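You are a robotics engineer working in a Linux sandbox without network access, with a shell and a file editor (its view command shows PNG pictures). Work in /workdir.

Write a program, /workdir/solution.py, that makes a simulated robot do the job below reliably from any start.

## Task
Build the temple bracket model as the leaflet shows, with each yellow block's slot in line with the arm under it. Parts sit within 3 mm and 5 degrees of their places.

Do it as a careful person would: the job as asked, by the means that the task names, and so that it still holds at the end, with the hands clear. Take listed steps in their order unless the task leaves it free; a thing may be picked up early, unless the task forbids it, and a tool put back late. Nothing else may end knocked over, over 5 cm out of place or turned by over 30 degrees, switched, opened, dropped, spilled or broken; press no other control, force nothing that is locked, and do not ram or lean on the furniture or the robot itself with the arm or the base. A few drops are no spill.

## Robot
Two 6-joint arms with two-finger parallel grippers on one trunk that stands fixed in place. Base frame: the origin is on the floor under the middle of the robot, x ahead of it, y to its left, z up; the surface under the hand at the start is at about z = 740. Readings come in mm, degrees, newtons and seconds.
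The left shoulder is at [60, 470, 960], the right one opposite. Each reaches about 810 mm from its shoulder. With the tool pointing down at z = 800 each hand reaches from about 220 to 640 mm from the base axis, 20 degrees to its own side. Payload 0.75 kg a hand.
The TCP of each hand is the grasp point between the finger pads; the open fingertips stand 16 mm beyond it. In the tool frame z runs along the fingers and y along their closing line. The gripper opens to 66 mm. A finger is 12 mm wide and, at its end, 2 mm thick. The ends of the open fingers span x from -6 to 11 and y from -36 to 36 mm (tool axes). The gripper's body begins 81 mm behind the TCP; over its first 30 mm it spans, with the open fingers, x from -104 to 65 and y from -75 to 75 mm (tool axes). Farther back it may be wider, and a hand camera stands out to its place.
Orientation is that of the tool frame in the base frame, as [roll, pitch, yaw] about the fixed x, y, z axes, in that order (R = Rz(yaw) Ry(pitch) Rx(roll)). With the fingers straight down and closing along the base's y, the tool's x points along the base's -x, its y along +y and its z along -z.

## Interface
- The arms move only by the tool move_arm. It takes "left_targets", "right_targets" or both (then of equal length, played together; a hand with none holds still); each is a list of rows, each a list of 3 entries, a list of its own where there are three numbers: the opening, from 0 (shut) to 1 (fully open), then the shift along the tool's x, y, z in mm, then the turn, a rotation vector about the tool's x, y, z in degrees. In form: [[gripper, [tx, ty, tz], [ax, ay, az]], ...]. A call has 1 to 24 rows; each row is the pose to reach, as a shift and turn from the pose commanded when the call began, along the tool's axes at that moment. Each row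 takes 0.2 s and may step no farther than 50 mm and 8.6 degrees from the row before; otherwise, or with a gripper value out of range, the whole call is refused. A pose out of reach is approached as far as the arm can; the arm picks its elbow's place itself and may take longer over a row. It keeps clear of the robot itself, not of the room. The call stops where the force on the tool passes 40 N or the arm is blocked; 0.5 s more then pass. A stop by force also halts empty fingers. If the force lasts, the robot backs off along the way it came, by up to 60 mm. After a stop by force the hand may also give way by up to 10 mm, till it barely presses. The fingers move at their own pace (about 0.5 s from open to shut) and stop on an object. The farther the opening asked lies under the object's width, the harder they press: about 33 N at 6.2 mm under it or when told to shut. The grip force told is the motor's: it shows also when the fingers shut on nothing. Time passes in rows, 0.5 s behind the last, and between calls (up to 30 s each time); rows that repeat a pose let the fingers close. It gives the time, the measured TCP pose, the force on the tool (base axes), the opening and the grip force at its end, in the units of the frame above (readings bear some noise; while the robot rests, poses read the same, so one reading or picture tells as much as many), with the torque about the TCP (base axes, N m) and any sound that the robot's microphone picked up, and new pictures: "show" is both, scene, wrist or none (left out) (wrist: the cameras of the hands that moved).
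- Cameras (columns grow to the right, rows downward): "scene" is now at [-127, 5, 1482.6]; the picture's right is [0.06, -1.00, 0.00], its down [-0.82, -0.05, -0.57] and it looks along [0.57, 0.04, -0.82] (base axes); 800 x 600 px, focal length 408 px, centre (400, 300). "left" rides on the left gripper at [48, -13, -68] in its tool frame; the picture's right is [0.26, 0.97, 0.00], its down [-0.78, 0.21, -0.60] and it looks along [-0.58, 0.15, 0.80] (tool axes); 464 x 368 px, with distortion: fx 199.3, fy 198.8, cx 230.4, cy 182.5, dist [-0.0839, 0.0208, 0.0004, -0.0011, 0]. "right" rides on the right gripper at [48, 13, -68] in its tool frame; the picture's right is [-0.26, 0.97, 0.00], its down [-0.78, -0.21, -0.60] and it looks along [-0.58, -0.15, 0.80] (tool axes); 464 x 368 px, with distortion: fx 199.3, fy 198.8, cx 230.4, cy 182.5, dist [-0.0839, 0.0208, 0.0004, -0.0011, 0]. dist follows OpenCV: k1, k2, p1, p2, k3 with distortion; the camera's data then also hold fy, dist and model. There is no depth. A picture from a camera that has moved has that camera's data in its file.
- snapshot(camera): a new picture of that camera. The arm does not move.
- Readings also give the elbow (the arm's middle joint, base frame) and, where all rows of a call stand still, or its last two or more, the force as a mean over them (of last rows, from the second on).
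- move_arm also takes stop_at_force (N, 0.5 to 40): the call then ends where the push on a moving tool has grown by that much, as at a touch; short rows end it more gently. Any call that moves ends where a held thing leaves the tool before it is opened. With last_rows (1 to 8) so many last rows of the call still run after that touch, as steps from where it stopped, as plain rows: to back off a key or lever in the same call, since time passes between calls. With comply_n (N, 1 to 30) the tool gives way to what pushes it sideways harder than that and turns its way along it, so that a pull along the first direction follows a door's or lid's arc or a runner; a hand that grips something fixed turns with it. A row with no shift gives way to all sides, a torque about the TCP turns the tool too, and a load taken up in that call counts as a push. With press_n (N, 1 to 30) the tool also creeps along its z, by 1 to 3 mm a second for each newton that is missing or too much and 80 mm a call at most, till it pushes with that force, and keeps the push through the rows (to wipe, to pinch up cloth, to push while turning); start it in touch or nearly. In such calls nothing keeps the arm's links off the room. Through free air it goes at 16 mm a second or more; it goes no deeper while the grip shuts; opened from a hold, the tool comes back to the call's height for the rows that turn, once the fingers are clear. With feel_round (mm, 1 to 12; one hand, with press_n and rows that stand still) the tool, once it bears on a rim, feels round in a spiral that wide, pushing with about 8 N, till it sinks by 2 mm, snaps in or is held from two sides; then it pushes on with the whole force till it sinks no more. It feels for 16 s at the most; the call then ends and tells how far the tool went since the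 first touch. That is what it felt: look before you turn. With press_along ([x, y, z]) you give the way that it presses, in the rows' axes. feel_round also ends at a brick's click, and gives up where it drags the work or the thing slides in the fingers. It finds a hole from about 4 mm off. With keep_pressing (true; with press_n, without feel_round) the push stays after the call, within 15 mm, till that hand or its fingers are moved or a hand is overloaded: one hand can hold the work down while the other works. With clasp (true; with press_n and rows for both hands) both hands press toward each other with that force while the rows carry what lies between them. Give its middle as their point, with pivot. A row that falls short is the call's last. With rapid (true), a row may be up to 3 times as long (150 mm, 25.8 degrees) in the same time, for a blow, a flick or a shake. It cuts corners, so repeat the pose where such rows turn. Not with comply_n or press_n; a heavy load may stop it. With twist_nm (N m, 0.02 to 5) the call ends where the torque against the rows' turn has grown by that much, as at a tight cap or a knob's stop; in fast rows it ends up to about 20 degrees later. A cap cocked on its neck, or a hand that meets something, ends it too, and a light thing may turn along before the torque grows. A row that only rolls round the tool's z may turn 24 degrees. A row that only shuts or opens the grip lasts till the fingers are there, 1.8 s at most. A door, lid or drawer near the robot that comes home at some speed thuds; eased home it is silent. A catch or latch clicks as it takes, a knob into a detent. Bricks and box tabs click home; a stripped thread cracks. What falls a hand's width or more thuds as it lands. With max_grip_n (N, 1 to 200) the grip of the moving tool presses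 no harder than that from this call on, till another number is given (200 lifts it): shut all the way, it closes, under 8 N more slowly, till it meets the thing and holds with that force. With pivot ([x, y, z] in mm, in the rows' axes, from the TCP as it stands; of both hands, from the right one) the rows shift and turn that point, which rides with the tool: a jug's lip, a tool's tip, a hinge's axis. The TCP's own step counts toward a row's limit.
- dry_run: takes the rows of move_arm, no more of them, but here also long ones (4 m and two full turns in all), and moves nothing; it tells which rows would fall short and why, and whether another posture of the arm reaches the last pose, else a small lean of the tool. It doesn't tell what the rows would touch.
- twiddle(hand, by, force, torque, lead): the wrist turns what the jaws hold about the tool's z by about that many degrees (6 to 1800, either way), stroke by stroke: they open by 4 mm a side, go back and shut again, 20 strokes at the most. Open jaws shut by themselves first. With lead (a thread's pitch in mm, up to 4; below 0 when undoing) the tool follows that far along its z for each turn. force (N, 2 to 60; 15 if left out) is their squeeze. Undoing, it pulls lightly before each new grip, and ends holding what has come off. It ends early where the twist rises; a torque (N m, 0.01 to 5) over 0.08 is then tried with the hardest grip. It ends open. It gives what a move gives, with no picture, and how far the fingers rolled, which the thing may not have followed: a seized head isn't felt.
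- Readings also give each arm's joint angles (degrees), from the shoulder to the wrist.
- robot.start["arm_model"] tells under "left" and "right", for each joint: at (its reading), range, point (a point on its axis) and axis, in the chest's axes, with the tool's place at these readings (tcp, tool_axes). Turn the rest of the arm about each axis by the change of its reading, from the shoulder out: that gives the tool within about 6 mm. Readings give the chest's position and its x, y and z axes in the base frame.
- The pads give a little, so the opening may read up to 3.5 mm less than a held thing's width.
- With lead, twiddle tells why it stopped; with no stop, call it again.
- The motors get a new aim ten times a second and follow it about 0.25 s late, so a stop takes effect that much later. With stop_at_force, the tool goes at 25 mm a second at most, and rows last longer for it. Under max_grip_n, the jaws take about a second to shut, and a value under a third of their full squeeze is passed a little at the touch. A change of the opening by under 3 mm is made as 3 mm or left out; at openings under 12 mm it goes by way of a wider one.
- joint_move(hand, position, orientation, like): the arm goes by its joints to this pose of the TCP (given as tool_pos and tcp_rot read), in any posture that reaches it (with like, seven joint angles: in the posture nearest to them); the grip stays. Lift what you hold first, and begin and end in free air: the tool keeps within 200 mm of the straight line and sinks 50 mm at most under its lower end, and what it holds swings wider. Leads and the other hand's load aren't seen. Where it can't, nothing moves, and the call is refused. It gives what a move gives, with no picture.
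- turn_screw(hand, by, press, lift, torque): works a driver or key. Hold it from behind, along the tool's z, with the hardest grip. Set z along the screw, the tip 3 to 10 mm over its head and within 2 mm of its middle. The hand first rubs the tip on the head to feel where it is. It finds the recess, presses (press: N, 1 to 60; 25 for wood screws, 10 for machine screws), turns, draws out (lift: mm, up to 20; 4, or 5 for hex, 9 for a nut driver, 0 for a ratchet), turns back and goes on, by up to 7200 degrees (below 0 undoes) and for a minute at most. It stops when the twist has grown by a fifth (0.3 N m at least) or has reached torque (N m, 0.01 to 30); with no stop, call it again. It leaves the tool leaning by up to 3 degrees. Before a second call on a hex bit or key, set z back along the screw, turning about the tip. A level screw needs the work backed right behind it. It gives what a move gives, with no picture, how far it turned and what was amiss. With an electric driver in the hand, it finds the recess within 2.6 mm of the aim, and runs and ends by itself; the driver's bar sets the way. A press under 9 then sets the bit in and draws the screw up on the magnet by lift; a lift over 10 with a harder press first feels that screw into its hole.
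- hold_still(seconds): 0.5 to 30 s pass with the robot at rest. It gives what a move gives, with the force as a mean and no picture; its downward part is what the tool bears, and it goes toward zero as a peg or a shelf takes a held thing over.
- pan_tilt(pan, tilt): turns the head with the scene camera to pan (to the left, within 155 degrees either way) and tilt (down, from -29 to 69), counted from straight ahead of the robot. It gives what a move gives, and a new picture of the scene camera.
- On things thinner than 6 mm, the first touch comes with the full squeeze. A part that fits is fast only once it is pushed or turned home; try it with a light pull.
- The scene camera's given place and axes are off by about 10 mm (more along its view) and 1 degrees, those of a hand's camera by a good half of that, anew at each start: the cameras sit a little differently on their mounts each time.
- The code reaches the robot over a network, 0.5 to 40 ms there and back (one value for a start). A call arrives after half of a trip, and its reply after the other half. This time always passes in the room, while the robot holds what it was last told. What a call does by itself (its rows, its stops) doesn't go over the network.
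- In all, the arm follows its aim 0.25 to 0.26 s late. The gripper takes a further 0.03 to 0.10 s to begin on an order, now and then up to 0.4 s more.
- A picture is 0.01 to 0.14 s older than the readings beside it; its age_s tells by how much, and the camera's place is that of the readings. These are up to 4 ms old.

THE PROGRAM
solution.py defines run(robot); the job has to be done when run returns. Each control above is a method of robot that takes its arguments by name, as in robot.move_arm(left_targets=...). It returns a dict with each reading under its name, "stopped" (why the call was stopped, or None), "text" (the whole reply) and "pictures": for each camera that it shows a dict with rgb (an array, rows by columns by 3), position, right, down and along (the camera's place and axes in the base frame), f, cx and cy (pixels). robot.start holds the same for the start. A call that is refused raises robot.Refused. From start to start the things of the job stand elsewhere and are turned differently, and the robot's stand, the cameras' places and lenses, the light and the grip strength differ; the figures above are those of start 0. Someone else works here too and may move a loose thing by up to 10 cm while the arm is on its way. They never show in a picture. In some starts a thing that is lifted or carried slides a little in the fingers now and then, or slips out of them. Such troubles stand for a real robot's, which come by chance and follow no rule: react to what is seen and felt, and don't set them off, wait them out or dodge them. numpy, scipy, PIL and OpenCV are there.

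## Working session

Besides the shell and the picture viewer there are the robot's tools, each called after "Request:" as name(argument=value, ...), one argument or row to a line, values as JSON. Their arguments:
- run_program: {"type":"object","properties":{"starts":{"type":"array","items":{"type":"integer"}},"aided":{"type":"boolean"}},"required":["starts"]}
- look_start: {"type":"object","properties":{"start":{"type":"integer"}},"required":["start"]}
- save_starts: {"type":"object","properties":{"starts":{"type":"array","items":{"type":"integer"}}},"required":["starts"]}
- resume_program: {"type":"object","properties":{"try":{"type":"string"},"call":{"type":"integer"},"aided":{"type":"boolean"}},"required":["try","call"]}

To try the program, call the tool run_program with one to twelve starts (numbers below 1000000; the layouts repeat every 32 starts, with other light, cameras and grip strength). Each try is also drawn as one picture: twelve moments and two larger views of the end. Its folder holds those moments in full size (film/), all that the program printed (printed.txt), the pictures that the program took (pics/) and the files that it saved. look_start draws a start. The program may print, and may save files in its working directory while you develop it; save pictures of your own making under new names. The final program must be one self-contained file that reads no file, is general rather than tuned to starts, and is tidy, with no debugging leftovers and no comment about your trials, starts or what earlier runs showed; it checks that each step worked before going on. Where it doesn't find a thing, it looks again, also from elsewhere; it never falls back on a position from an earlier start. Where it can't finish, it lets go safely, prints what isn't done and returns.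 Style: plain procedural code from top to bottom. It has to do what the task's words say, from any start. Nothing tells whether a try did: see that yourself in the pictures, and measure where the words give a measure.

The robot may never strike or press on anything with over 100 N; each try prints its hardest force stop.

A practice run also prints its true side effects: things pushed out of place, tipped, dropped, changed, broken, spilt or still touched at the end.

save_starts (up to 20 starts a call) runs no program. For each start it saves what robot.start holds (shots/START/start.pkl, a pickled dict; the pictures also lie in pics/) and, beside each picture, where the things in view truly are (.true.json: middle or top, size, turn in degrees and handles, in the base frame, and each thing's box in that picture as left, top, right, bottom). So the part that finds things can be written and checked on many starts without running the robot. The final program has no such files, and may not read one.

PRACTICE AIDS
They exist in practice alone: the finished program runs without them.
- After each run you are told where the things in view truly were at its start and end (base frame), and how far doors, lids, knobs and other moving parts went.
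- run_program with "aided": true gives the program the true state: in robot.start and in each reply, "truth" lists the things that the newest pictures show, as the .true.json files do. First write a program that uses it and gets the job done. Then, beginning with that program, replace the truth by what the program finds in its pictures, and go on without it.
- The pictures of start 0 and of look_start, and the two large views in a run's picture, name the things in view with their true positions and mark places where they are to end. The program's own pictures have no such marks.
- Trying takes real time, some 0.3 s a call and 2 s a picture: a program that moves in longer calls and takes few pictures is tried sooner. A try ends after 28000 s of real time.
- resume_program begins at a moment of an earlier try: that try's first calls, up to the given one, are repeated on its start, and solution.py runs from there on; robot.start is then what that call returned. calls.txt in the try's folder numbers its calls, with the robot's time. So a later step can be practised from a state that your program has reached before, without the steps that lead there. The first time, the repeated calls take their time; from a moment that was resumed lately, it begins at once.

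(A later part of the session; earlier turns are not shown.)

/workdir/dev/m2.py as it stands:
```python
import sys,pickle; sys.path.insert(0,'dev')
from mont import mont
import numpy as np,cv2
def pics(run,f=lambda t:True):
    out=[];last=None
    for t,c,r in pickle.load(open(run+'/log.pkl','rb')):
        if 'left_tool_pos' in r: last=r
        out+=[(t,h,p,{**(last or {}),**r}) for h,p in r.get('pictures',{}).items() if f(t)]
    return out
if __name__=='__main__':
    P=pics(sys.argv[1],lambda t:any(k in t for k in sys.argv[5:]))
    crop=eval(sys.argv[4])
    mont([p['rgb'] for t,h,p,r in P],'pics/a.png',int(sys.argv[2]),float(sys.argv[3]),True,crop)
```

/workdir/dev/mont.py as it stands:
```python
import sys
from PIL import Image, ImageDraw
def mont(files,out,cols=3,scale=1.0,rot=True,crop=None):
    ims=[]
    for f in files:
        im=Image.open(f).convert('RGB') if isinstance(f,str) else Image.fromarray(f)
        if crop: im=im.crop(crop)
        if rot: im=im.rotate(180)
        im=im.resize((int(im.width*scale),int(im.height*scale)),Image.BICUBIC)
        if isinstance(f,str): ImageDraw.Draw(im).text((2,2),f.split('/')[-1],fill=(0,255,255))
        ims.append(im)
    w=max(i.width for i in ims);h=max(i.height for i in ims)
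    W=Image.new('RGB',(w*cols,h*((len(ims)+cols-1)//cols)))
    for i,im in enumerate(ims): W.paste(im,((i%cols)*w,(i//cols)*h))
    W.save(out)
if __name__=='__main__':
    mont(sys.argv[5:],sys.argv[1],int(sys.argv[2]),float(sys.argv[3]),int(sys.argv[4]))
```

```bash
cd /workdir && cat src/p2.py src/p3.py
```

```text
# ---------------------------------------------------------------- moving the hands

ARM_PLAY = np.array([2.5, 1.5, 1.5, 2.5, 2.5, 3, 25, 25, 4])
TOOL_PLAY = np.array([1.5, 1.5, 1.5, 0.6, 0.6, 0.6])
JERK = np.array([0.09, 0.17, 0.2, 0.05, 0.05, 0.25])
FULL_OPENING = 66.0


class Setback(Exception):
    """A step didn't go as planned."""


def read_tool(reply, hand):
    return pose(reply[hand + '_tool_pos'],
                Rotation.from_euler('xyz', reply[hand + '_tcp_rot'], degrees=True).as_matrix())


def enter_hand(hand, start):
    WORLD[hand] = dict(shoulder=np.array([60, 470 if hand == 'left' else -470, 960]), on=None,
                       error=np.zeros(15), offset=np.zeros(15), doubt=np.diag(np.r_[ARM_PLAY, TOOL_PLAY] ** 2),
                       mount=inverse(read_tool(start, hand)) @ given_camera(start['pictures'][hand]),
                       width=start[hand + '_grip_width'], opening=FULL_OPENING, command=None, known=False,
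                       lag=np.zeros((2, 6)))
    WORLD[hand]['joints'] = backward(hand, read_tool(start, hand))


def take_readings(reply):
    """The farther an arm has moved, the less is known of its errors."""
    for hand in HANDS:
        state = WORLD[hand]
        joints = backward(hand, read_tool(reply, hand))
        kept = np.exp(-length(joints - state['joints']) / 25)
        fade = np.r_[np.ones(9), np.full(6, kept)]
        state.update(joints=joints, width=reply[hand + '_grip_width'], error=state['error'] * fade,
                     doubt=state['doubt'] * np.outer(fade, fade)
                     + np.diag((1 - kept ** 2) * np.r_[0.1 * ARM_PLAY[:6], 0, 0, 0, TOOL_PLAY] ** 2))


def between(start, end, shift, turn):
    """Poses on the straight way to `end`, at most `shift` and `turn` apart."""
    step = as_vector(inverse(start) @ end)
    count = int(max(length(step[:3]) / shift, length(step[3:]) / turn)) + 1
    return [start @ as_pose(step * k / count) for k in range(1, count + 1)]


def command_for(hand, joints, way):
    """The command that leaves the joints at these readings, when each turns up (1), down (-1) or not at all (0)."""
    reach = length(forearm_pose(hand, joints)[:2, 3] - WORLD[hand]['shoulder'][:2])
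    up, down = WORLD[hand]['lag'] + [(-0.27, reach / 1150, 0.12, -0.1, -0.05, -0.3),
                                     (0.27, reach / 243, 0.95, 0.15, 0.15, 0.25)]
    return forward(hand, joints - (up + down) / 2 - way * (up - down) / 2)


def renew_command(robot, hand):
    """Rows count from the pose commanded last. Where that isn't known, this commands the present one anew."""
    state = WORLD[hand]
    state['command'] = command_for(hand, state['joints'], 0)
    angles = Rotation.from_matrix(state['command'][:3, :3]).as_euler('xyz', degrees=True)
    try:
        take_readings(robot.joint_move(hand=hand, position=state['command'][:3, 3].tolist(), orientation=angles.tolist()))
    except robot.Refused:
        pass


def follow(robot, hand, route, free=True):
    """Runs an arm through a list of joint readings. In free air, what it falls short by tells its lag."""
    state = WORLD[hand]
    if state['command'] is None:
        renew_command(robot, hand)
    commands, at, way = [state['command']], state['joints'], np.zeros(6)
    for joints in route:
        turns = abs(joints - at) > JERK / 2
        at, way = np.where(turns, joints, at), np.where(turns, np.sign(joints - at), way)
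        commands += between(commands[-1], command_for(hand, at, way), 45, 7)
    for first in range(1, len(commands), 16):
        send(robot, hand, commands[first:first + 16])
    if free and abs(state['joints'] - at).max() > 2:
        state['command'] = None
    elif free:
        state['lag'] += 0.3 * np.array([way > 0, way < 0]) * (state['joints'] - at).clip(-0.6, 0.6)
        state['lag'] = state['lag'].clip(-0.8, 0.8)


def send(robot, hand, commands):
    state = WORLD[hand]
    steps = [as_vector(inverse(state['command']) @ command) for command in commands]
    rows = [[state['opening'] / FULL_OPENING, step[:3].tolist(), step[3:].tolist()] for step in steps]
    reply = robot.move_arm(**{hand + '_targets': rows})
    take_readings(reply)
    state['command'] = read_tool(reply, hand) if reply['stopped'] else commands[-1]
    for name in held_by(hand):
        if state['width'] < GRIP_WIDTHS[WORLD[name]['kind']] - 8:
            del WORLD[name]
            raise Setback(f'the {name} has slipped out of the fingers')
    if reply['stopped']:
        raise Setback(f'the {hand} arm was stopped ({reply["stopped"]})')


def set_fingers(robot, hand, opening):
    WORLD[hand]['opening'] = min(opening, FULL_OPENING)
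    if WORLD[hand]['command'] is None:
        renew_command(robot, hand)
    send(robot, hand, [WORLD[hand]['command']] * 3)


def glide(robot, hand, T):
    follow(robot, hand, [joints_for(hand, step) for step in between(pose_of(hand), T, 10, 4)])


def offset_from(T, goal):
    """The shift and the turn that take T to the goal, in the base's axes."""
    return np.r_[goal[:3, 3] - T[:3, 3], as_vector(goal @ inverse(T))[3:]]


def nudge(robot, name, goal, slack, free=True):
    """Makes a small move of a hand or of the part in it. `slack` is the error that is bearable: sideways, in
    height and in angle. Joints start with a jerk, so only those turn whose help is worth it."""
    hand = lineage(name)[-1]
    T, joints, scale = pose_of(name), WORLD[hand]['joints'], np.repeat(slack, (2, 1, 3))
    carried = inverse(pose_of(hand)) @ T
    effect = np.array([offset_from(T, true_tool(hand, joints + 0.1 * unit) @ carried) / 0.1 / scale
                       for unit in np.eye(6)]).T
    wanted = offset_from(T, goal) / scale
    options = []
    for used in itertools.product((0, 1), repeat=6):
        turns = np.linalg.solve((effect * used).T @ (effect * used) + 0.05 * np.eye(6), (effect * used).T @ wanted)
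        options.append((((effect @ turns - wanted) ** 2).sum() + ((effect * used * JERK) ** 2).sum(), turns))
    follow(robot, hand, [joints + min(options, key=lambda option: option[0])[1]], free)


def within(T, goal, slack):
    off = offset_from(T, goal)
    return (np.array([length(off[:2]), abs(off[2]), length(off[3:])]) < slack).all()


def settle(robot, name, goal, slack, tries=8):
    """Brings a hand, or the part in it, close to the goal by the arm's readings."""
    hand = lineage(name)[-1]
    if not within(pose_of(name), goal, (8, 10, 5)):
        glide(robot, hand, goal @ inverse(pose_of(name)) @ pose_of(hand))
    for _ in range(tries):
        if within(pose_of(name), goal, slack):
            break
        nudge(robot, name, goal, slack)
    if not within(pose_of(name), goal, np.add(slack, (3, 4, 2))):
        raise Setback(f'the {hand} hand does not get to its place')


def pulled_in(hand, T):
    """T, drawn level toward the shoulder as far as the arm's length asks."""
    wrist = apply(T, (0, 0, -WRIST)) - WORLD[hand]['shoulder']
    excess = max(0, length(wrist[:2]) - np.sqrt(max(590 ** 2 - wrist[2] ** 2, 0)))
    return pose(np.r_[-excess * wrist[:2] / length(wrist[:2]), 0]) @ T


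def route_through(hand, stations):
    """Joint readings along the stations, close enough together for the hand to move 25 mm at most."""
    route = [WORLD[hand]['joints']]
    for station in stations:
        start, end = route[-1], joints_for(hand, station)
        count = int(max(length(end - start) / 6, length(station[:3, 3] - true_tool(hand, start)[:3, 3]) / 22)) + 1
        route += [start + (end - start) * k / count for k in range(1, count + 1)]
    return route[1:]


def travel(robot, hand, goal):
    """Takes the hand and its load to `goal` by the lowest way that keeps clear of everything."""
    def room_at(T):
        load = [(shape, T @ inverse(start) @ where) for shape, where in bodies_of(held_by(hand))]
        return gap(hand_bodies(hand, T, max(WORLD[hand]['width'], WORLD[hand]['opening'])) + load, obstacles, 30)

    def shortfall(route):
        worst = 0
        for joints in route:
            T = true_tool(hand, joints)
            wanted = min(30, *(room + 0.25 * length(T[:3, 3] - end[:3, 3]) - 3 for end, room in ends))
            worst = max(worst, np.inf if meets_trunk(hand, joints, outline) else wanted - room_at(T))
        return worst

    start = pose_of(hand)
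    obstacles = bodies_of(name for name in things() if name not in held_by(hand)) + hand_bodies(other_hand(hand))
    outline = np.vstack([HAND_OUTLINE] + [apply(WORLD[name]['home'], WORLD[name]['shape']['skin']) for name in held_by(hand)])
    ends = [(T, room_at(T)) for T in (start, goal)]
    top = max(start[2, 3], goal[2, 3])
    ways = [[goal]]
    for level in top + np.array([0, 40, 80, 130, 190, 250]):
        up, over = (pulled_in(hand, raised(T, level - T[2, 3])) for T in (start, goal))
        back = [pose((-90, 0, 0)) @ T for T in (start, up, over, goal)]
        ways += [[up, over, goal], [up, back[1], back[2], over, goal], back + [goal]]
    best = (12, None)
    for stations in ways:
        if all(strain(hand, station) < np.inf for station in stations[:-1]):
            route = route_through(hand, stations)
            best = min(best, (shortfall(route), route), key=lambda entry: entry[0])
            if best[0] == 0:
                break
    if best[1] is None:
        raise Setback(f'the {hand} hand has no free way')
    follow(robot, hand, best[1])


def park(robot, hand):
    goal = pose((230, WORLD[hand]['shoulder'][1], 1010)) @ DOWN
    if length(pose_of(hand)[:3, 3] - goal[:3, 3]) > 40:
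        travel(robot, hand, goal)


# ---------------------------------------------------------------- finding things

def find_patch(picture, depth, width, yaws, rim_behind):
    """The front edge's middle of the grey rectangle on the table that stands out best, and how well it does."""
    step, rim = 3, 9
    kernel = np.pad(np.ones((depth // step, width // step), 'f4'), ((rim, rim * rim_behind), (rim, rim)))
    kernel = kernel / kernel.sum() - (1 - kernel) / (1 - kernel).sum()
    grid = np.stack(np.meshgrid(np.arange(-360, 360, step), np.arange(-700, 700, step), 0, indexing='ij'), -1)[:, :, 0]
    found = []
    for yaw in yaws:
        frame = pose((540, 0, TABLE + 3), (0, 0, yaw))
        pixels = project(picture, apply(inverse(camera_of(picture)) @ frame, grid))
        fit = cv2.matchTemplate(sample(picture['matches'][COLOURS.index('grey')], pixels), kernel, cv2.TM_CCORR)
        row, column = np.unravel_index(fit.argmax(), fit.shape)
        found.append((fit.max(), frame @ pose(grid[row + rim, column + rim] + (-1.5, width / 2 - 1.5, -3))))
    return max(found, key=lambda entry: entry[0])


def unexplained(picture, colour):
    """For each pixel: 1 where it has the colour and no known thing accounts for it, -1 where it speaks against one."""
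    match = picture['matches'][COLOURS.index(colour)]
    covered, claimed = np.zeros((2,) + match.shape, 'u1')
    for shape, T in seen_bodies(picture):
        if shape is not SHAPES['table'] and apply(T, shape['middle'])[2] > -40:
            mask = silhouette(picture, shape, T)
            covered |= mask
            claimed |= mask * (shape['colour'] in (colour, None))
    claimed = cv2.dilate(claimed, np.ones((7, 7)))
    return np.where(match > 0.5, 1.0 - claimed, covered - 1.0).astype('f4')


def blobs(picture, evidence, farthest=1500):
    """The places on the table where unexplained colour is seen, each with its area in square mm."""
    count, _, stats, middles = cv2.connectedComponentsWithStats((evidence > 0).astype('u1'))
    found = []
    for pixel, area in zip(middles[1:], stats[1:, cv2.CC_STAT_AREA]):
        if area >= 12:
            spot = on_level(picture, pixel, TABLE + 12)
            distance = apply(inverse(camera_of(picture)), spot)[2]
            area = area * (distance / picture['f']) ** 2
            if 190 < spot[0] < 830 and abs(spot[1]) < 620 and 0 < distance < farthest and area > 120:
                found.append((spot, area))
    return sorted(found, key=lambda entry: -entry[1])


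def cover(picture, evidence, shape, T):
    """Slides a shape over the table to where it covers most of the evidence. Gives the share covered, too."""
    to_camera = inverse(camera_of(picture))
    for reach in (22, 8):
        middle = apply(to_camera @ T, shape['middle'])
        margin = int(np.clip(reach * picture['f'] / max(middle[2], 1), 2, 50))
        mask = silhouette(picture, shape, to_camera @ T)
        x, y, w, h = cv2.boundingRect(mask)
        if not w:
            return 0, 0, T
        window = np.pad(evidence, margin)[y:y + h + 2 * margin, x:x + w + 2 * margin]
        fit = cv2.matchTemplate(window, mask[y:y + h, x:x + w].astype('f4'), cv2.TM_CCORR)
        shift = np.array(np.unravel_index(fit.argmax(), fit.shape))[::-1] - margin
        before = apply(T, shape['middle'])
        T = pose(on_level(picture, project(picture, middle) + shift, before[2]) - before) @ T
    return fit.max(), fit.max() / mask.sum(), T


def likely_poses(picture, evidence, kind, spot, rests):
    shape, poses = SHAPES[kind], []
    for rest in rests:
        for yaw in np.arange(0, 180 if rest[2, 2] > 0.5 or rest[2, 2] < -0.5 else 360, 15 if shape['radius'] < 50 else 6):
            T = levelled(shape, yawed(yaw) @ rest)
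            middle = apply(T, shape['middle'])
            pixel = project(picture, apply(inverse(camera_of(picture)), spot))
            poses.append(cover(picture, evidence, shape, pose(on_level(picture, pixel, middle[2]) - middle) @ T) + (kind,))
    return poses


def missing_kinds(colour):
    known = [WORLD[name]['kind'] for name in things()]
    return [kind for kind, count in PARTS.items() if SHAPES[kind]['colour'] == colour and known.count(kind) < count]


def add_loose(kind, T):
    return add_thing(kind, None, T, table_play(T, 3, 5))


def recognise(picture, poses):
    """Fits the edges of a part, starting from the likeliest poses, and keeps the best fit if it is a good one."""
    tried, fits = [], []
    for _, covered, T, kind in sorted(poses, key=lambda entry: -entry[0]):
        if covered < 0.3 or len(tried) == 8:
            break
        if all(kind != other or length(as_vector(inverse(T) @ U)[3:]) > 20 for other, U in tried):
            tried.append((kind, T))
            name = add_thing(kind, None, T, table_play(T, 8, 15))
            report = adjust([picture], [name], (5, 3, 3, 2), still=True)[0]
            if agrees(report, name, 0.72):
                fits.append((report[name]['support'] * report[name]['share'], kind, pose_of(name)))
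            del WORLD[name]
    if fits:
        _, kind, T = max(fits, key=lambda entry: entry[0])
        return add_loose(kind, levelled(SHAPES[kind], T))


def discover(picture, colours, rests=(np.eye(4),)):
    """Enters the missing parts that the picture shows into the map."""
    for colour in colours:
        passed = []
        while missing_kinds(colour):
            evidence = unexplained(picture, colour)
            spots = [spot for spot, _ in blobs(picture, evidence, 300 if picture['camera'] in HANDS else 1500)
                     if all(length(spot - other) > 3 for other in passed)]
            if not spots:
                break
            passed.append(spots[0])
            poses = [entry for kind in missing_kinds(colour)
                     for entry in likely_poses(picture, evidence, kind, spots[0], rests)]
            if picture['camera'] in HANDS:
                recognise(picture, poses)
            else:
                _, covered, T, kind = max(poses, key=lambda entry: entry[0])
                if covered > 0.4:
                    add_loose(kind, T)


def calibrate(picture):
    """Finds how a hand's camera truly sits, from where it shows the open fingertips."""
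    hand = picture['camera']
    name = add_thing('fingertips', hand, np.eye(4), (5, 5, 5, 0.6, 0.6, 0.6), 'fingertips')
    report = adjust([picture], [name], (6, 12, 8, 5, 3, 2), [name], still=True)[0]
    offset = WORLD.pop(name)['offset']
    if agrees(report, name):
        WORLD[hand]['mount'] = inverse(as_pose(offset)) @ WORLD[hand]['mount']
    return agrees(report, name)


def viewpoints(hands, spot, distance):
    """Free poses from which a hand's camera shows the spot, the easiest first."""
    obstacles = bodies_of(things())
    views = []
    for hand, heading, tilt in itertools.product(hands, range(-100, 101, 20), (0, 15, 30, 45)):
        T = pose(spot, (0, 0, heading)) @ pitched(-tilt) @ DOWN @ pose((0, 0, -distance))
        views.append((strain(hand, T) + (tilt / 50) ** 2, hand, T))
    for cost, hand, T in sorted(views, key=lambda view: view[0]):
        if cost < np.inf and gap(hand_bodies(hand, T, FULL_OPENING), obstacles, 35) >= 35:
            yield hand, T


def view(robot, hands, spot, attempt=0, distance=130):
    """Looks at a spot with a hand camera; each further attempt comes from another side."""
    chosen = []
    for hand, T in viewpoints(hands, spot, distance):
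        if all(hand != other or length(as_vector(inverse(T) @ U)[3:]) > 35 for other, U in chosen):
            chosen.append((hand, T))
        if len(chosen) > attempt:
            break
    if not chosen:
        raise Setback('no hand can look at a place')
    hand, T = chosen[attempt % len(chosen)]
    park(robot, other_hand(hand))
    WORLD[hand]['opening'] = FULL_OPENING
    travel(robot, hand, T)
    return snapshot(robot, hand)


def overview(robot, attempt=0):
    """A picture from the head, its centre shifted so that the map lies on it."""
    for hand in HANDS:
        park(robot, hand)
    reply = robot.pan_tilt(pan=(0, 12, -12)[attempt % 3], tilt=(50, 46, 54)[attempt % 3])
    take_readings(reply)
    picture = prepared(reply['pictures']['scene'], 'scene')
    total = -1e-3 * (np.mgrid[-15:16, -15:16] ** 2).sum(0)
    for shape, T in seen_bodies(picture):
        if shape['colour']:
            match = np.pad(picture['matches'][COLOURS.index(shape['colour'])], 15)
            total += cv2.matchTemplate(match, silhouette(picture, shape, T).astype('f4'), cv2.TM_CCORR)
    down, right = np.array(np.unravel_index(total.argmax(), total.shape)) - 15
    return {**picture, 'cx': picture['cx'] + right, 'cy': picture['cy'] + down}


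def find_fixtures(robot):
    """Finds the leaflet, the base, and the column in its holder."""
    for attempt in range(3):
        picture = overview(robot, attempt)
        leaflet_fit, leaflet = find_patch(picture, 81, 426, range(-44, 45, 2), False)
        base_fit, base = find_patch(picture, 114, 111, [0], True)
        discover(picture, ['red'])
        if leaflet_fit > 0.55 and base_fit > 0.55 and not missing_kinds('red'):
            add_thing('leaflet', None, leaflet, np.zeros(6), 'leaflet')
            add_thing('base', None, base @ pose((53, 0, 0)), np.zeros(6), 'base')
            x, y = WORLD.pop('column 1')['home'][:2, 3]
            add_thing('holder', None, pose((x - 5, y, TABLE)), (6, 6, 0.1, 0.1, 0.1, 8), 'holder')
            add_thing('column', 'holder', pose((0, 0, HOLDER_TOP - COLUMN_FOOT)), SEAT_PLAY['column'])
            discover(picture, ['blue', 'green', 'orange'])
            return
    raise Setback('the leaflet, the base or the column is not to be seen')


def find_bearings(robot, hand):
    """Learns how the hand's camera sits, and the arm's errors from looks at the base."""
    good = 0
    for attempt in range(6):
        picture = view(robot, [hand], pose_of('base')[:3, 3], attempt, 150)
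        if (good or calibrate(picture)) and agrees(explain([picture]), 'base'):
            WORLD[hand]['known'] = True
            good += 1
            if good == 2:
                return
    raise Setback(f'the {hand} camera does not recognise the base')


def shows(picture, name):
    """Whether the picture has a thing's colour where the map lets it be seen."""
    bodies = seen_bodies(picture, [name])
    pixels = np.argwhere(silhouette(picture, *bodies[0]))[:, ::-1]
    if len(pixels):
        pixels = pixels[cast(bodies, rays(picture, pixels))[1] == 0]
    match = cv2.dilate(picture['matches'][COLOURS.index(bodies[0][0]['colour'])], np.ones((5, 5)))
    return match[pixels[:, 1], pixels[:, 0]].sum() >= 0.6 * len(pixels) - 5


def find_parts(robot):
    """Brings the map of the loose parts up to date."""
    for attempt in range(4):
        scene = overview(robot, attempt)
        for name in loose_parts():
            if not shows(scene, name):
                del WORLD[name]
        discover(scene, ['blue', 'green', 'orange'])
        for colour in COLOURS[:5]:
            visited = []
            while missing_kinds(colour):
                spots = [spot for spot, _ in blobs(scene, unexplained(scene, colour))
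                         if all(length(spot - other) > 30 for other in visited)]
                if not spots:
                    break
                visited.append(min(spots, key=lambda spot: length(spot - pose_of('base')[:3, 3])))
                picture = view(robot, HANDS, visited[-1], attempt)
                explain([picture])
                discover(picture, [colour])
        if not any(missing_kinds(colour) for colour in COLOURS[:5]):
            break
    footprints = [apply(T, shape['skin'])[:, :2] for shape, T in bodies_of(things()) if shape['colour']]
    WORLD['table'].setdefault('sides', ConvexHull(np.vstack(footprints)).equations)
```

```bash
cd /workdir && cat src/p4.py src/p5.py
```

```text
# ---------------------------------------------------------------- choosing grasps

GRIP_WIDTHS = {kind: {'column': 34, 'capital': 48, 'block': 28}.get(kind, 16) for kind in PARTS}
FINGER_ROOM = 6.0


def grasp_styles(kind):
    """Poses of the tool on a part, each with a cost. The fingers close on two of its upright sides."""
    if kind == 'block':
        sites = [(0, 0, 0, 4.5), (0.8, 90, 0, 3.5)]
    elif kind in ('column', 'capital'):
        sites = [(0, 0, 0, 55 if kind == 'column' else 8)]
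    else:
        sites = [(abs(along) / 80 + tips / 20, 0, along, tips)
                 for along in (-44, -36, -26, -17, 17, 26, 36, 44) for tips in (5, 10.5)]
    styles = []
    for (cost, heading, along, tips), tilt in itertools.product(sites, (-45, -30, -15, 0, 10, 20, 30, 38, 45, 52)):
        T = pitched(-tilt) @ DOWN
        shift = (along - apply(T, (2.3, 0, 9))[0], 0, tips - apply(T, FINGERTIP)[:, 2].min())
        styles.append((cost + ((tilt - 10) / 50) ** 2, yawed(heading) @ pose(shift) @ T))
    return styles


def symmetries(kind):
    return [yawed(angle) for angle in range(0, 360, 90 if kind in ('column', 'capital') else 180)]


def crowding(hand, T, kind, obstacles):
    """How close the opened hand comes to other things on its way down to T; infinite where it is too close."""
    fingers, rest = 8, 25
    for height in (0, 18, 40):
        bodies = hand_bodies(hand, raised(T, height), GRIP_WIDTHS[kind] + 2 * FINGER_ROOM)
        fingers = gap(bodies[:2], obstacles, fingers)
        rest = gap(bodies[2:], obstacles + bodies_of(['table']), rest)
        if fingers < 1 or rest < 6 or min(apply(U, FINGERTIP)[:, 2].min() for _, U in bodies[:1]) < TABLE + 2.5:
            return np.inf
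    return 3 * (1 - fingers / 8) ** 2 + 2 * (1 - rest / 25) ** 2


def reach_cost(hand, T):
    return max(strain(hand, T), strain(hand, raised(T, 40)))


def holds(hand, part, T, styles):
    """For each grasp style, the cost of holding the part at pose T with it, and the better way round."""
    kind = WORLD[part]['kind']
    obstacles = bodies_of(name for name in things() if name not in (part, 'table'))
    result = []
    for cost, style in styles:
        best = (np.inf, style)
        for grasp in sorted((turn @ style for turn in symmetries(kind)), key=lambda G: reach_cost(hand, T @ G)):
            total = cost / 2 + reach_cost(hand, T @ grasp)
            if total < best[0]:
                best = min(best, (total + crowding(hand, T @ grasp, kind, obstacles), grasp), key=lambda e: e[0])
        result.append(best)
    return result


def cheapest(options, count):
    return sorted((option for option in options if option[0] < np.inf), key=lambda option: option[0])[:count]


def on_table(shape, T):
    """Whether a shape lies among the places where things stood at first, and so clear of the table's edges."""
    sides = WORLD['table']['sides']
    return (apply(T, shape['skin'])[:, :2] @ sides[:, :2].T + sides[:, 2]).max() < 3


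def plan_relay(part, picks, places):
    """A free spot on the table where one hold can leave the part and the other can take it up again."""
    kind, shape = WORLD[part]['kind'], WORLD[part]['shape']
    obstacles = bodies_of(name for name in things() if name not in (part, 'table'))
    x, y = pose_of('base')[:2, 3]
    options = []
    for spot in itertools.product(x + np.arange(-200, 100, 25), y + np.arange(-300, 301, 30), [TABLE]):
        if gap([(SHAPES['block'], pose(spot))], obstacles, 22) < 22:
            continue
        for heading in range(0, 360 // len(symmetries(kind)), 30):
            T = pose(spot, (0, 0, heading))
            if not on_table(shape, T) or gap([(shape, T)], obstacles, 22) < 22:
                continue
            down, up = (cheapest([(cost + reach_cost(hand, T @ turn @ grasp), hand, grasp, turn @ grasp)
                                  for cost, hand, grasp in choices for turn in symmetries(kind)], 1)
                        for choices in (picks, places))
            if down and up:
                options.append((down[0][0] + up[0][0], T, down[0], up[0]))
    checked = []
    for cost, T, down, up in cheapest(options, 400):
        if checked and cost > min(entry[0] for entry in checked):
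            break
        cost += sum(crowding(hand, T @ grasp, kind, obstacles) for _, hand, _, grasp in (down, up))
        checked.append((cost + 5 * (kind == 'column'), down[1], down[2], down[3], T))
    return cheapest(checked, 1)


def plan(candidates, seat):
    """The next carry toward a seat: cost, part, hand, the grasps before and after, and a spot to stop at or None."""
    styles = grasp_styles(WORLD[candidates[0]]['kind'])
    at_seat = {hand: holds(hand, candidates[0], seat, styles) for hand in HANDS}
    places = cheapest([(cost, hand, grasp) for hand in HANDS for cost, grasp in at_seat[hand]], 4)
    for part in candidates:
        at_part = {hand: holds(hand, part, pose_of(part), styles) for hand in HANDS}
        plans = cheapest([(taken[0] + left[0], hand, taken[1], left[1], None)
                          for hand in HANDS for taken, left in zip(at_part[hand], at_seat[hand])], 1)
        picks = cheapest([(cost, hand, grasp) for hand in HANDS for cost, grasp in at_part[hand]], 3)
        if picks and places and not (plans and plans[0][0] < picks[0][0] + places[0][0] + 1.5):
            plans += [(cost + 1.5, *rest) for cost, *rest in plan_relay(part, picks, places)]
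        if plans:
            return (part,) + tuple(cheapest(plans, 1)[0])
    raise Setback('no grasp is free')


# ---------------------------------------------------------------- building

SEAT_PLAY = {kind: {'column': (0.3, 0.3, 0.7, 0.4, 0.4, 1.2), 'capital': (0.3, 0.3, 0.7, 0.5, 0.5, 1.5),
                    'block': (0.3, 0.3, 0.3, 0.7, 0.7, 3)}.get(kind, (1.2, 0.4, 0.4, 0.5, 0.6, 0.7)) for kind in PARTS}


def leaflet_steps():
    """Name, kind, carrier, pose on the carrier, and the depth by which the part sinks into its joint."""
    steps = [('the column', 'column', 'base', pose((0, 0, BASE_TOP - COLUMN_FOOT)), COLUMN_FOOT),
             ('the capital', 'capital', 'the column', pose((0, 0, COLUMN_TOP)), 11)]
    below = None
    for size, half in ARM_HALVES.items():
        for colour, heading in (('blue', 90), ('green', 0)):
            if below:
                joint = f'the {below} {colour}', pose((0, 0, 30)), 8 if colour == 'blue' else 10
            else:
                joint = 'the capital', pose((0, 0, 17), (0, 0, heading)), 12
            steps.append((f'the {size} {colour}', f'{size} {colour}', *joint))
        for end, colour, side in (('far', 'green', 1), ('right', 'blue', -1), ('left', 'blue', 1), ('near', 'green', -1)):
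            steps.append((f'the {end} block on the {size} {colour}', 'block', f'the {size} {colour}',
                          pose((side * (half - 12), 0, 20)), 6))
        below = size
    return steps


def move_in_map(part, on, T, play, name=None):
    """Enters a part anew: at pose T, carried by `on`."""
    kind = WORLD.pop(part)['kind']
    return add_thing(kind, on, inverse(pose_of(on)) @ T, play, name)


def forget(part):
    """Takes a part out of the map, with all that it carries."""
    for name in [name for name in things() if part in lineage(name)]:
        del WORLD[name]


def see_held(robot, hand, part):
    if not agrees(look(robot, [hand])[1], part, 0.45):
        raise Setback(f'the {part} is not seen in the fingers')


def pick(robot, hand, part, grasp, relabelled):
    """Takes a part with the given grasp and lifts it; from then on that grasp counts as `relabelled`."""
    kind = WORLD[part]['kind']
    width = GRIP_WIDTHS[kind]
    clear = min(WORLD[part]['shape']['high'][2] - apply(grasp, FINGERTIP)[:, 2].min(), 36) + 6
    park(robot, other_hand(hand))
    WORLD[hand]['opening'] = min(width + 2 * FINGER_ROOM, FULL_OPENING)
    travel(robot, hand, raised(pose_of(part) @ grasp, clear + 25))
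    for height, slack in ((clear, (1.5, 4, 2)), (1.5, (1.5, 3, 2))):
        if not agrees(look(robot, [hand], part)[1], part, 0.55):
            forget(part)
            raise Setback(f'the {part} is not where it was')
        settle(robot, hand, raised(pose_of(part) @ grasp, height), slack)
    look(robot, [hand])
    settle(robot, hand, raised(pose_of(part) @ grasp, 0.5), (1.3, 1.7, 1.5))
    set_fingers(robot, hand, 0)
    if not width - 4.5 < WORLD[hand]['width'] < width + 2:
        forget(part)
        raise Setback(f'the fingers did not close on the {part}')
    in_hand = aligned(inverse(pose_of(hand)) @ pose_of(part) @ grasp @ inverse(relabelled), 1)
    in_hand[1, 3] -= apply(in_hand, relabelled[:3, 3])[1]
    closing = abs(in_hand[1, :3])
    part = move_in_map(part, hand, pose_of(hand) @ in_hand, np.r_[1.5 - 1.1 * closing, 1 + 2 * closing])
    glide(robot, hand, raised(pose_of(hand), 35))
    see_held(robot, hand, part)
    return part


def tool_for(part, T):
    """The tool's pose that brings a held part to T."""
    return T @ inverse(WORLD[part]['home'])


def release(robot, hand, part, on, T, play, name=None):
    width = GRIP_WIDTHS[WORLD[part]['kind']]
    part = move_in_map(part, on, T, play, name)
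    for room in (2, FINGER_ROOM):
        set_fingers(robot, hand, width + 2 * room)
    glide(robot, hand, raised(pose_of(hand), 38))
    return part


def set_down(robot, hand, part, T):
    """Leaves a held part on the table at pose T."""
    travel(robot, hand, raised(tool_for(part, T), 30))
    look(robot, [hand])
    settle(robot, part, raised(T, 6), (3, 3, 2))
    for push in range(5):
        if pose_of(part)[2, 3] < T[2, 3] + 1.5:
            break
        nudge(robot, part, raised(T, -push), (3, 1, 2), free=False)
    T = levelled(WORLD[part]['shape'], pose_of(part))
    part = release(robot, hand, part, None, T, table_play(T, 3, 5))
    look(robot, [hand], part)
    return part


def misfit(part, seat):
    """How far a part is off its seat: sideways at its joints, in height, and in angle."""
    span = max(0, WORLD[part]['shape']['high'][0] - 30)
    off = inverse(seat) @ pose_of(part)
    shifts = apply(off, [(span, 0, 0), (-span, 0, 0)]) - [(span, 0, 0), (-span, 0, 0)]
    return abs(shifts[:, :2]).max(), off[2, 3], length(as_vector(off)[3:])


def insert(robot, hand, part, carrier, home, depth):
    """Lines a held part up over its joint and lowers it in, looking after each move.

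    The model gives way to a push of a newton, so the hand goes only a little beyond where the part stops.
    A part that stops on the chamfers of its joint slides home when it is let go.
    """
    hover = 24 if 'green' in WORLD[part]['kind'] else depth + 4
    tilt = 0.45 + 40 / WORLD[part]['shape']['radius']
    travel(robot, hand, raised(tool_for(part, pose_of(carrier) @ home), hover + 18))
    rest, before, stalls = None, np.inf, 0
    for _ in range(30):
        see_held(robot, hand, part)
        seat = pose_of(carrier) @ home
        side, height, angle = misfit(part, seat)
        rest = seat if rest is None or height > depth + 1.5 else rest
        level = pose_of(part)[2, 3] - rest[2, 3]
        stalls = stalls + 1 if height > before - 1 else 0
        blocked = stalls >= 2 or height - level > 2.5
        entered = height < depth - 2.5
        if height < 2.5 or blocked and (entered or side < 1.4 and height < depth - 0.3):
            settle(robot, part, raised(rest, level), (0.8, 3, tilt), 2 * entered)
            return
        if not blocked and (entered or side < (1.5 if height < depth + 1 else 1) and angle < 1.5 * tilt and height < hover + 4):
            aim = max(0.5, level - 7) if entered else max(depth - 4, level - 9)
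            nudge(robot, part, raised(rest, aim), (0.7, 1.5, tilt), free=False)
            before = height
        else:
            settle(robot, part, raised(rest, hover if height > hover - 6 else depth + 4), (0.7, 2.5, tilt))
            before = np.inf
    raise Setback(f'the {part} does not go into its joint')


def seated(robot, hand, name):
    """Whether a part that was just let go sits in its place. If not, the map shows it as it lies."""
    thing = WORLD[name]
    play, thing['doubt'] = thing['doubt'], np.diag(np.square([3, 3, 4, 8, 8, 8.0]))
    if not agrees(look(robot, [hand], name)[1], name):
        forget(name)
        raise Setback(f'{name} is not seen in its place')
    side, height, angle = misfit(name, pose_of(thing['on']) @ thing['home'])
    if side < 1.8 and abs(height) < 2.5 and angle < 4:
        thing.update(doubt=play, seated=True)
        return True
    return False


def build_step(robot, name, kind, carrier, home, depth):
    candidates = [name] if name in WORLD else sorted(
        (n for n in things() if WORLD[n]['kind'] == kind and 'base' not in lineage(n)),
        key=lambda n: length(pose_of(n)[:2, 3] - pose_of('base')[:2, 3]))
    if not candidates:
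        raise Setback(f'no {kind} was found')
    for _ in range(6):
        part, _, hand, grasp, relabelled, spot = plan(candidates, pose_of(carrier) @ home)
        part = pick(robot, hand, part, grasp, relabelled)
        if spot is not None:
            candidates = [set_down(robot, hand, part, spot)]
            continue
        insert(robot, hand, part, carrier, home, depth)
        candidates = [release(robot, hand, part, carrier, pose_of(carrier) @ home, SEAT_PLAY[kind], name)]
        if seated(robot, hand, name):
            return
    raise Setback(f'{name} does not stay in its place')


def free_hands(robot):
    """Lifts both hands clear. What they hold is left on a free spot of the table."""
    for hand in HANDS:
        if pose_of(hand)[2, 3] < 990:
            if not held_by(hand) and WORLD[hand]['opening'] == 0:
                set_fingers(robot, hand, WORLD[hand]['width'] + 2 * FINGER_ROOM)
            glide(robot, hand, pulled_in(hand, raised(pose_of(hand), 35)))
        for part in held_by(hand):
            hold = [(0, hand, inverse(WORLD[part]['home']))]
            spots = plan_relay(part, hold, hold)
            if not spots:
                raise Setback(f'there is no room to put the {part} down')
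            set_down(robot, hand, part, spots[0][-1] @ spots[0][3] @ WORLD[part]['home'])


def steps_left():
    return [step for step in leaflet_steps() if not WORLD.get(step[0], {}).get('seated')]


def run(robot):
    WORLD.clear()
    for hand in HANDS:
        enter_hand(hand, robot.start)
    add_thing('table', None, pose((0, 0, TABLE)), np.zeros(6), 'table')
    find_fixtures(robot)
    for hand in HANDS:
        find_bearings(robot, hand)
    for _ in range(6):
        try:
            free_hands(robot)
            find_parts(robot)
            for step in steps_left():
                build_step(robot, *step)
            break
        except Setback as setback:
            print(f'{setback}; looking again')
    for hand in HANDS:
        park(robot, hand)
```

```bash
cd /workdir && cat dev/mk.sh dev/tr.sh dev/rv.py dev/wrap.py; ls runs | tail -20; ls shots | head -40
```

```text
#!/bin/bash
cd /workdir; cat src/p*.py > solution.py
[ "$1" != final ] && cat dev/wrap.py >> solution.py
[ -n "$2" ] && echo "$2" >> solution.py
python3 -c "exec(open('solution.py').read())" && wc -l solution.py
#!/bin/bash
# tr.sh RUN from to [pattern to drop]
awk -F'[][ ]' -v a=$2 -v b=$3 '$2>=a && $2<=b' /workdir/runs/$1/trace.txt | grep -v "${4:-XXXX}" | sed -e 's/  */ /g' -e 's/\[ /[/g' -e "s/[()']//g" | cut -c1-${W:-130}
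"""replay viewer: rv.py RUN call [call...]  (suffix r: refit with the present code)"""
from h import *
from PIL import Image
def load(run): return pickle.load(open(glob.glob('runs/%s*/log.pkl'%run)[0],'rb')),glob.glob('runs/%s*'%run)[0]
def set_world(W):
    WORLD.clear()
    for n,t in W.items():
        if n=='trunk': continue
        WORLD[n]={k:(v.copy() if isinstance(v,np.ndarray) else v) for k,v in t.items()}
        if 'kind' in t: WORLD[n]['shape']=SHAPES[t['kind']]
_files={}
def picture_of(d,L,p):
    if d not in _files:
        _files[d]=[(f,json.load(open(f))) for f in sorted(glob.glob(d+'/pics/*.json')) if 'true' not in f]
    order=list(dict.fromkeys((q['call'],q['camera']) for l in L if l[0] in('look','discover') for q in l[1]))
    c=[f for f,j in _files[d] if f.endswith(p['camera']+'.json') and length(np.array(j['position'])-p['position'])<.15 and length(np.array(j['along'])-p['along'])<.002]
    return prepared({**p,'rgb':np.array(Image.open(c[-1][:-5]+'.png').convert('RGB'))},p['camera'])
def entry(L,call,kind='look'):
    return [l for l in L if l[0]==kind and l[1][0]['call']>=call][0]
if __name__=='__main__':
    L,d=load(sys.argv[1]); ims=[]
    for a in sys.argv[2:]:
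        l=entry(L,int(a.rstrip('rdbn')),'discover' if 'd' in a else 'look'); P=[picture_of(d,L,p) for p in l[1]]
        if 'r' in a: set_world(l[2]); print(fmt(explain(P,l[4])))
        else: set_world(l[2 if 'b' in a else 3])
        ims+=[overlay(p) if 'n' not in a else cv2.resize(p['rgb'],None,fx=2,fy=2,interpolation=cv2.INTER_CUBIC) for p in P]
    mont(ims,'pics/a.png',2 if len(ims)<5 else 3,1 if len(ims)<3 else .8 if len(ims)<5 else .66)


# ======== dev wrapper
import pickle as _pk, time as _tm, traceback as _tb
np.set_printoptions(precision=1, suppress=True, linewidth=220)
_LOG = []; _OUT = []; _S = dict(call=0, depth=0, clock=0)
def _p(*a): _OUT.append('[%d %.0f] ' % (_S['call'], _S['clock']) + ' '.join(str(x) for x in a))
def _state():
    return {n: {k: (v.copy() if isinstance(v, np.ndarray) else v) for k, v in t.items() if k != 'shape'} for n, t in WORLD.items()}
def _short(n): return n.replace('the ', '').replace(' block on ', '/').replace('short ', 's').replace('middle ', 'm').replace('long ', 'l').replace('block ', 'k').replace('blue', 'B').replace('green', 'G').replace(' ', '')
class _Robot:
    def __init__(s, r): s.r = r; s.start = r.start; s.Refused = r.Refused
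    def __getattr__(s, name):
        def f(**k):
            rep = getattr(s.r, name)(**k); _S['call'] += 1; _S['clock'] = rep.get('clock', _S['clock'])
            for p in rep.get('pictures', {}).values(): p['call'] = _S['call']
            if rep.get('truth'): _LOG.append(('truth', _S['call'], rep['truth']))
            if rep.get('stopped'): _p('STOPPED', rep['stopped'], rep['left_ft_force'], rep['right_ft_force'])
            if 'sound' in rep.get('text', '').lower() or 'heard' in rep.get('text', '').lower(): _p('SOUND', [l for l in rep['text'].split('\n') if 'sound' in l.lower() or 'heard' in l.lower()])
            if 'short' in rep.get('text', '').replace('short blue', '').replace('short green', ''): _p('SHORT', [l[:200] for l in rep['text'].split('\n') if 'short' in l])
            return rep
        return f
def _slim(p): return {k: v for k, v in p.items() if k not in ('image', 'matches', 'rgb')}
_explain = explain
def explain(pictures, suspect=None):
    before = _state(); T0 = {p['camera']: pose_of(p['camera']) for p in pictures}; t = _tm.process_time()
    rep = _explain(pictures, suspect)
    _LOG.append(('look', [_slim(p) for p in pictures], before, _state(), suspect, rep))
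    _p('  look', *[(h[0], str(as_vector(inverse(T) @ pose_of(h)))) for h, T in T0.items()], '%.1fs' % (_tm.process_time() - t),
       ' '.join('%s:%d/%.2f' % (_short(n), r['expected'], r['share']) for n, r in rep.items() if r['expected'] > 8 and (r['share'] < .75 or n == suspect or WORLD[n]['on'] in HANDS)))
    return rep
_discover = discover
def discover(picture, *a, **k):
    before = _state(); _discover(picture, *a, **k)
    _LOG.append(('discover', [_slim(picture)], before, _state(), a, None))
    _p('  discover', picture['camera'], [(_short(n), str(as_vector(pose_of(n))[[0, 1, 5]])) for n in WORLD if n not in before])
_glide = glide
def glide(robot, hand, T):
    d = T[:3, 3] - pose_of(hand)[:3, 3]; _glide(robot, hand, T)
    _p('    glide', d, 'err', offset_from(T, pose_of(hand)))
_nudge = nudge
def nudge(robot, name, T, slack, free=True):
    d = T[:3, 3] - pose_of(name)[:3, 3]; _nudge(robot, name, T, slack, free)
    _p('    nudge', d, 'err', offset_from(T, pose_of(name)), '' if free else 'contact')
_follow = follow
def follow(robot, hand, route, free=True):
    q0 = WORLD[hand]['joints']; _follow(robot, hand, route, free)
    if WORLD[hand]['command'] is None: _p('DESYNC', WORLD[hand]['joints'] - route[-1])
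    _LOG.append(('move', hand, q0, route[-1], WORLD[hand]['joints'], None if WORLD[hand]['command'] is None else backward(hand, WORLD[hand]['command']), len(route), free))
_misfit = misfit
def misfit(part, seat):
    m = _misfit(part, seat); _p('   misfit', as_vector(inverse(seat) @ pose_of(part)), 'side %.1f' % m[0]); return m
_plan = plan
def plan(c, seat):
    t = _tm.process_time(); _LOG.append(('plan', _S['call'], _state(), list(c), seat)); r = _plan(c, seat); G = r[3]
    _p(' plan', r[0], as_vector(pose_of(r[0]))[[0, 1, 5]], 'cost %.1f' % r[1], r[2], 'tcp', G[:3, 3], 'z', G[:3, 2], 'relay', None if r[5] is None else as_vector(r[5])[[0, 1, 5]], '%.1fs' % (_tm.process_time() - t))
    return r
def _traced(name, show=lambda *a: ''):
    f = globals()[name]
    def g(robot, *a, **k):
        _p(name, show(*a)); _LOG.append(('call', _S['call'], name, _state(), a))
        try: return f(robot, *a, **k)
        except Setback as e:
            _p('SETBACK in', name, e); raise
    globals()[name] = g
for _n in ('pick', 'set_down', 'insert', 'release', 'seated', 'free_hands', 'find_parts', 'find_bearings'): _traced(_n)
_traced('build_step', lambda *a: '=========== ' + a[0])
_traced('travel', lambda h, T: (h, str(T[:3, 3]), str(joints_for(h, T))))
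_run = run
def run(robot):
    try: _run(_Robot(robot))
    except Exception:
        _p(_tb.format_exc()); print(_tb.format_exc()[-600:])
    finally:
        _LOG.append(('end', _S['call'], _state()))
        open('trace.txt', 'w').write('\n'.join(_OUT) + '\n'); _pk.dump(_LOG, open('log.pkl', 'wb'))
        print('placed', 20 - len(steps_left()), 'calls', _S['call'], 'cpu %.0f' % _tm.process_time())
008_start2
008_start4
008_start7
008_start8
008_start9
009_start0
010_start1
010_start2
011_start1
012_start1
013_start1
014_start1
015_start1
016_start1
017_start1
018_start1
019_start0
019_start1
019_start13
019_start2
0
1
10
11
12
13
14
15
16
17
18
19
2
3
4
5
6
7
8
9
```

View /workdir/start0/pics/000_scene.png

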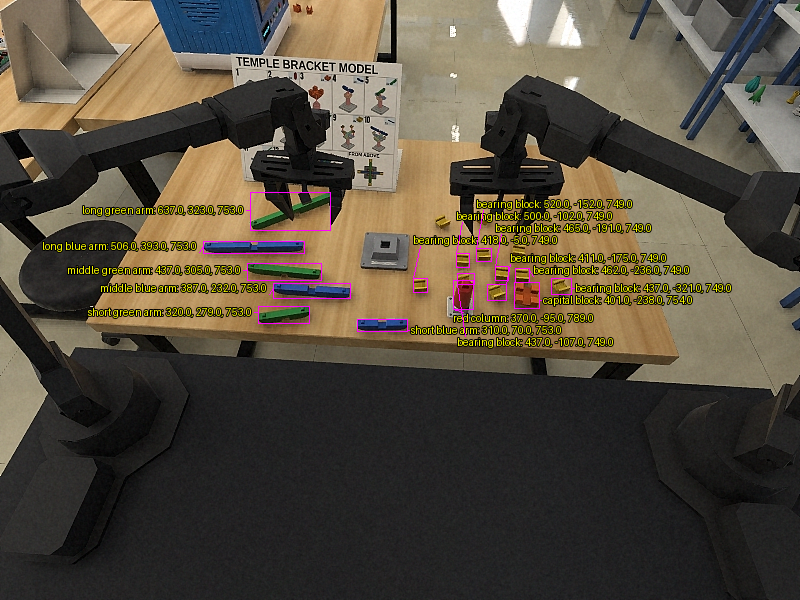

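```bash
cd /workdir && dev/mk.sh && cat dev/h.py && dev/tr.sh 019_start13 280 310 && python3 dev/rv.py 019_start13 289n 289r 301n 301r
```

```text
1529 solution.py
import sys,glob,pickle,json,time
sys.path.insert(0,'/workdir/dev')
import numpy as np, cv2
np.set_printoptions(precision=2,suppress=True,linewidth=200)
for _f in sorted(glob.glob('/workdir/src/p*.py')): exec(compile(open(_f).read(),_f,'exec'),globals())
if 'GRIPS' not in globals(): GRIPS={k:1 for k in SHAPES if SHAPES[k]['colour'] not in (None,'grey','dark')}
from m2 import pics
from mont import mont
def overlay(picture,names=None,scale=2,reach=2):
    names=names or in_view([picture])
    im=cv2.resize(picture['rgb'],None,fx=scale,fy=scale,interpolation=cv2.INTER_CUBIC)
    if not names: return im
    points,along,owner,colour,outline,trust=visible_edges(picture,seen_bodies(picture,names),len(names))
    if len(points):
        pixels=project(picture,points)
        tangent = project(picture, points + 0.05 * along) - pixels
        across = tangent[:, ::-1] * (-1, 1) / length(tangent)[:, None]
        off,w,fi=find_edges(picture,pixels,across,colour,outline,reach); w=w*fi
        for p,o,ww,ol in zip(pixels,off,w,outline):
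            good=abs(o)<.9 and ww>.08
            c=((0,255,255) if ol else (255,255,255)) if good else ((255,0,255) if ol else (120,120,255))
            cv2.circle(im,tuple(((p+.5)*scale*16-8).astype(int).tolist()),10,c,-1,cv2.LINE_AA,4)
    return im
def fmt(rep): return ' '.join('%s:%d/%.2f'%(n,r['expected'],r['share']) for n,r in rep.items())
[280 360] look r, [0.1 -0.1 0. -0.1 0. -0. ] 0.3s k4:19/0.53 k5:45/0.70 k6:33/0.68 left/sB:11/0.72 k1:84/0.96
[280 360] misfit [-1.1 0.3 1.4 -0.3 0.1 2.3] side 1.1
[281 361] nudge [0.8 -1.1 0. ] err [0.3 -0.1 0.6 -0. -0.1 -0.4] 
[281 361] release 
[283 364] glide [0. 0. 38.] err [-0.4 0.9 0.2 0.1 0.3 -0.2]
[283 364] seated 
[284 364] look r, [-0.2 -0.5 -0.1 -0.1 0. 0.1] 0.1s sG:25/0.39 right/sB:49/0.70 near/sG:94/0.81
[284 364] misfit [-1.4 -0.1 2.3 -0.4 -0.1 -0. ] side 1.4
[284 364] build_step =========== the middle blue
[284 364] plan middle blue 1 [338.3 66. 94.9] cost 1.1 right tcp [-17.9 0. 28. ] z [0.3 0. -0.9] relay None 2.1s
[284 364] pick 
[284 364] travel right, [339.9 48.2 814.5], [57.2 58.8 54.4 15.7 50.2 -48. ]
[287 374] look r, [0.6 -1.6 -0.1 -0.1 -0.2 -0.3] 0.1s mB1:81/0.84 mG1:131/0.34
[288 375] glide [-2.1 1.5 -22. ] err [0.4 -1.2 -0.5 -0.2 -0.1 -0. ]
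[289 375] look r, [-0.1 -0.1 0.3 -0.1 -0.1 0.1] 0.2s mB1:146/0.51 mG1:118/0.26
[289 375] SETBACK in pick the middle blue 1 is not where it was
[289 375] SETBACK in build_step the middle blue 1 is not where it was
[289 375] free_hands 
[290 376] glide [0. 0. 35.] err [0.5 0.1 -1.6 -0.2 -0.1 -0.3]
[290 376] find_parts 
[290 376] travel right, [230. -470. 1010.], [1.3 -23.9 119.7 -0. 83.2 -0.8]
[294 386] discover scene [mB1, [340. 64.9 96. ]]
[294 386] build_step =========== the middle blue
[294 386] plan middle blue 1 [340. 64.9 96. ] cost 1.2 right tcp [14.5 0. 28. ] z [0.5 0. -0.9] relay None 2.1s
[294 386] pick 
[294 386] travel right, [338.5 79.3 814.5], [57. 60.6 53.7 26.6 43.6 -56.8]
[298 398] look r, [1.3 -1.2 0.7 -0.1 0.2 -0.2] 0.1s mG1:152/0.52 mB1:75/0.69
[299 399] glide [0.9 1.4 -23.3] err [1.8 -1.6 -1.4 -0. 0.1 0.3]
[300 400] nudge [-1.8 1.6 1.4] err [-0.7 -1.2 -1.9 0.1 0.6 0.4] 
[301 400] look r, [0.4 -0.2 0.1 -0. 0.1 -0.1] 0.2s mG1:130/0.60 mB1:120/0.47
[301 400] SETBACK in pick the middle blue 1 is not where it was
[301 400] SETBACK in build_step the middle blue 1 is not where it was
[301 400] free_hands 
[302 401] glide [0. 0. 35.] err [0.7 -0.6 -1.3 -0.2 -0.2 -0.1]
[302 401] find_parts 
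[302 401] travel right, [230. -470. 1010.], [1.3 -24.1 119.8 0.2 83. -0.8]
[306 411] discover scene [mB1, [340. 64.7 96. ]]
[306 411] build_step =========== the middle blue
[306 411] plan middle blue 1 [340. 64.7 96. ] cost 1.1 right tcp [-19.5 0. 28. ] z [0.5 0. -0.9] relay None 2.1s
[306 411] pick 
[306 411] travel right, [342.1 45.3 814.5], [54.7 55.3 63.8 30.2 40.2 -62.8]
[310 422] look r, [0.2 -0.1 -0.5 -0.2 -0.1 0. ] 0.0s mG1:134/0.40 mB1:77/0.81
long blue 1:65/0.97 middle blue 1:147/0.56 long green 1:0/0.00 middle green 1:114/0.64
long blue 1:55/1.00 long green 1:0/0.00 middle green 1:131/0.77 middle blue 1:120/0.50
```

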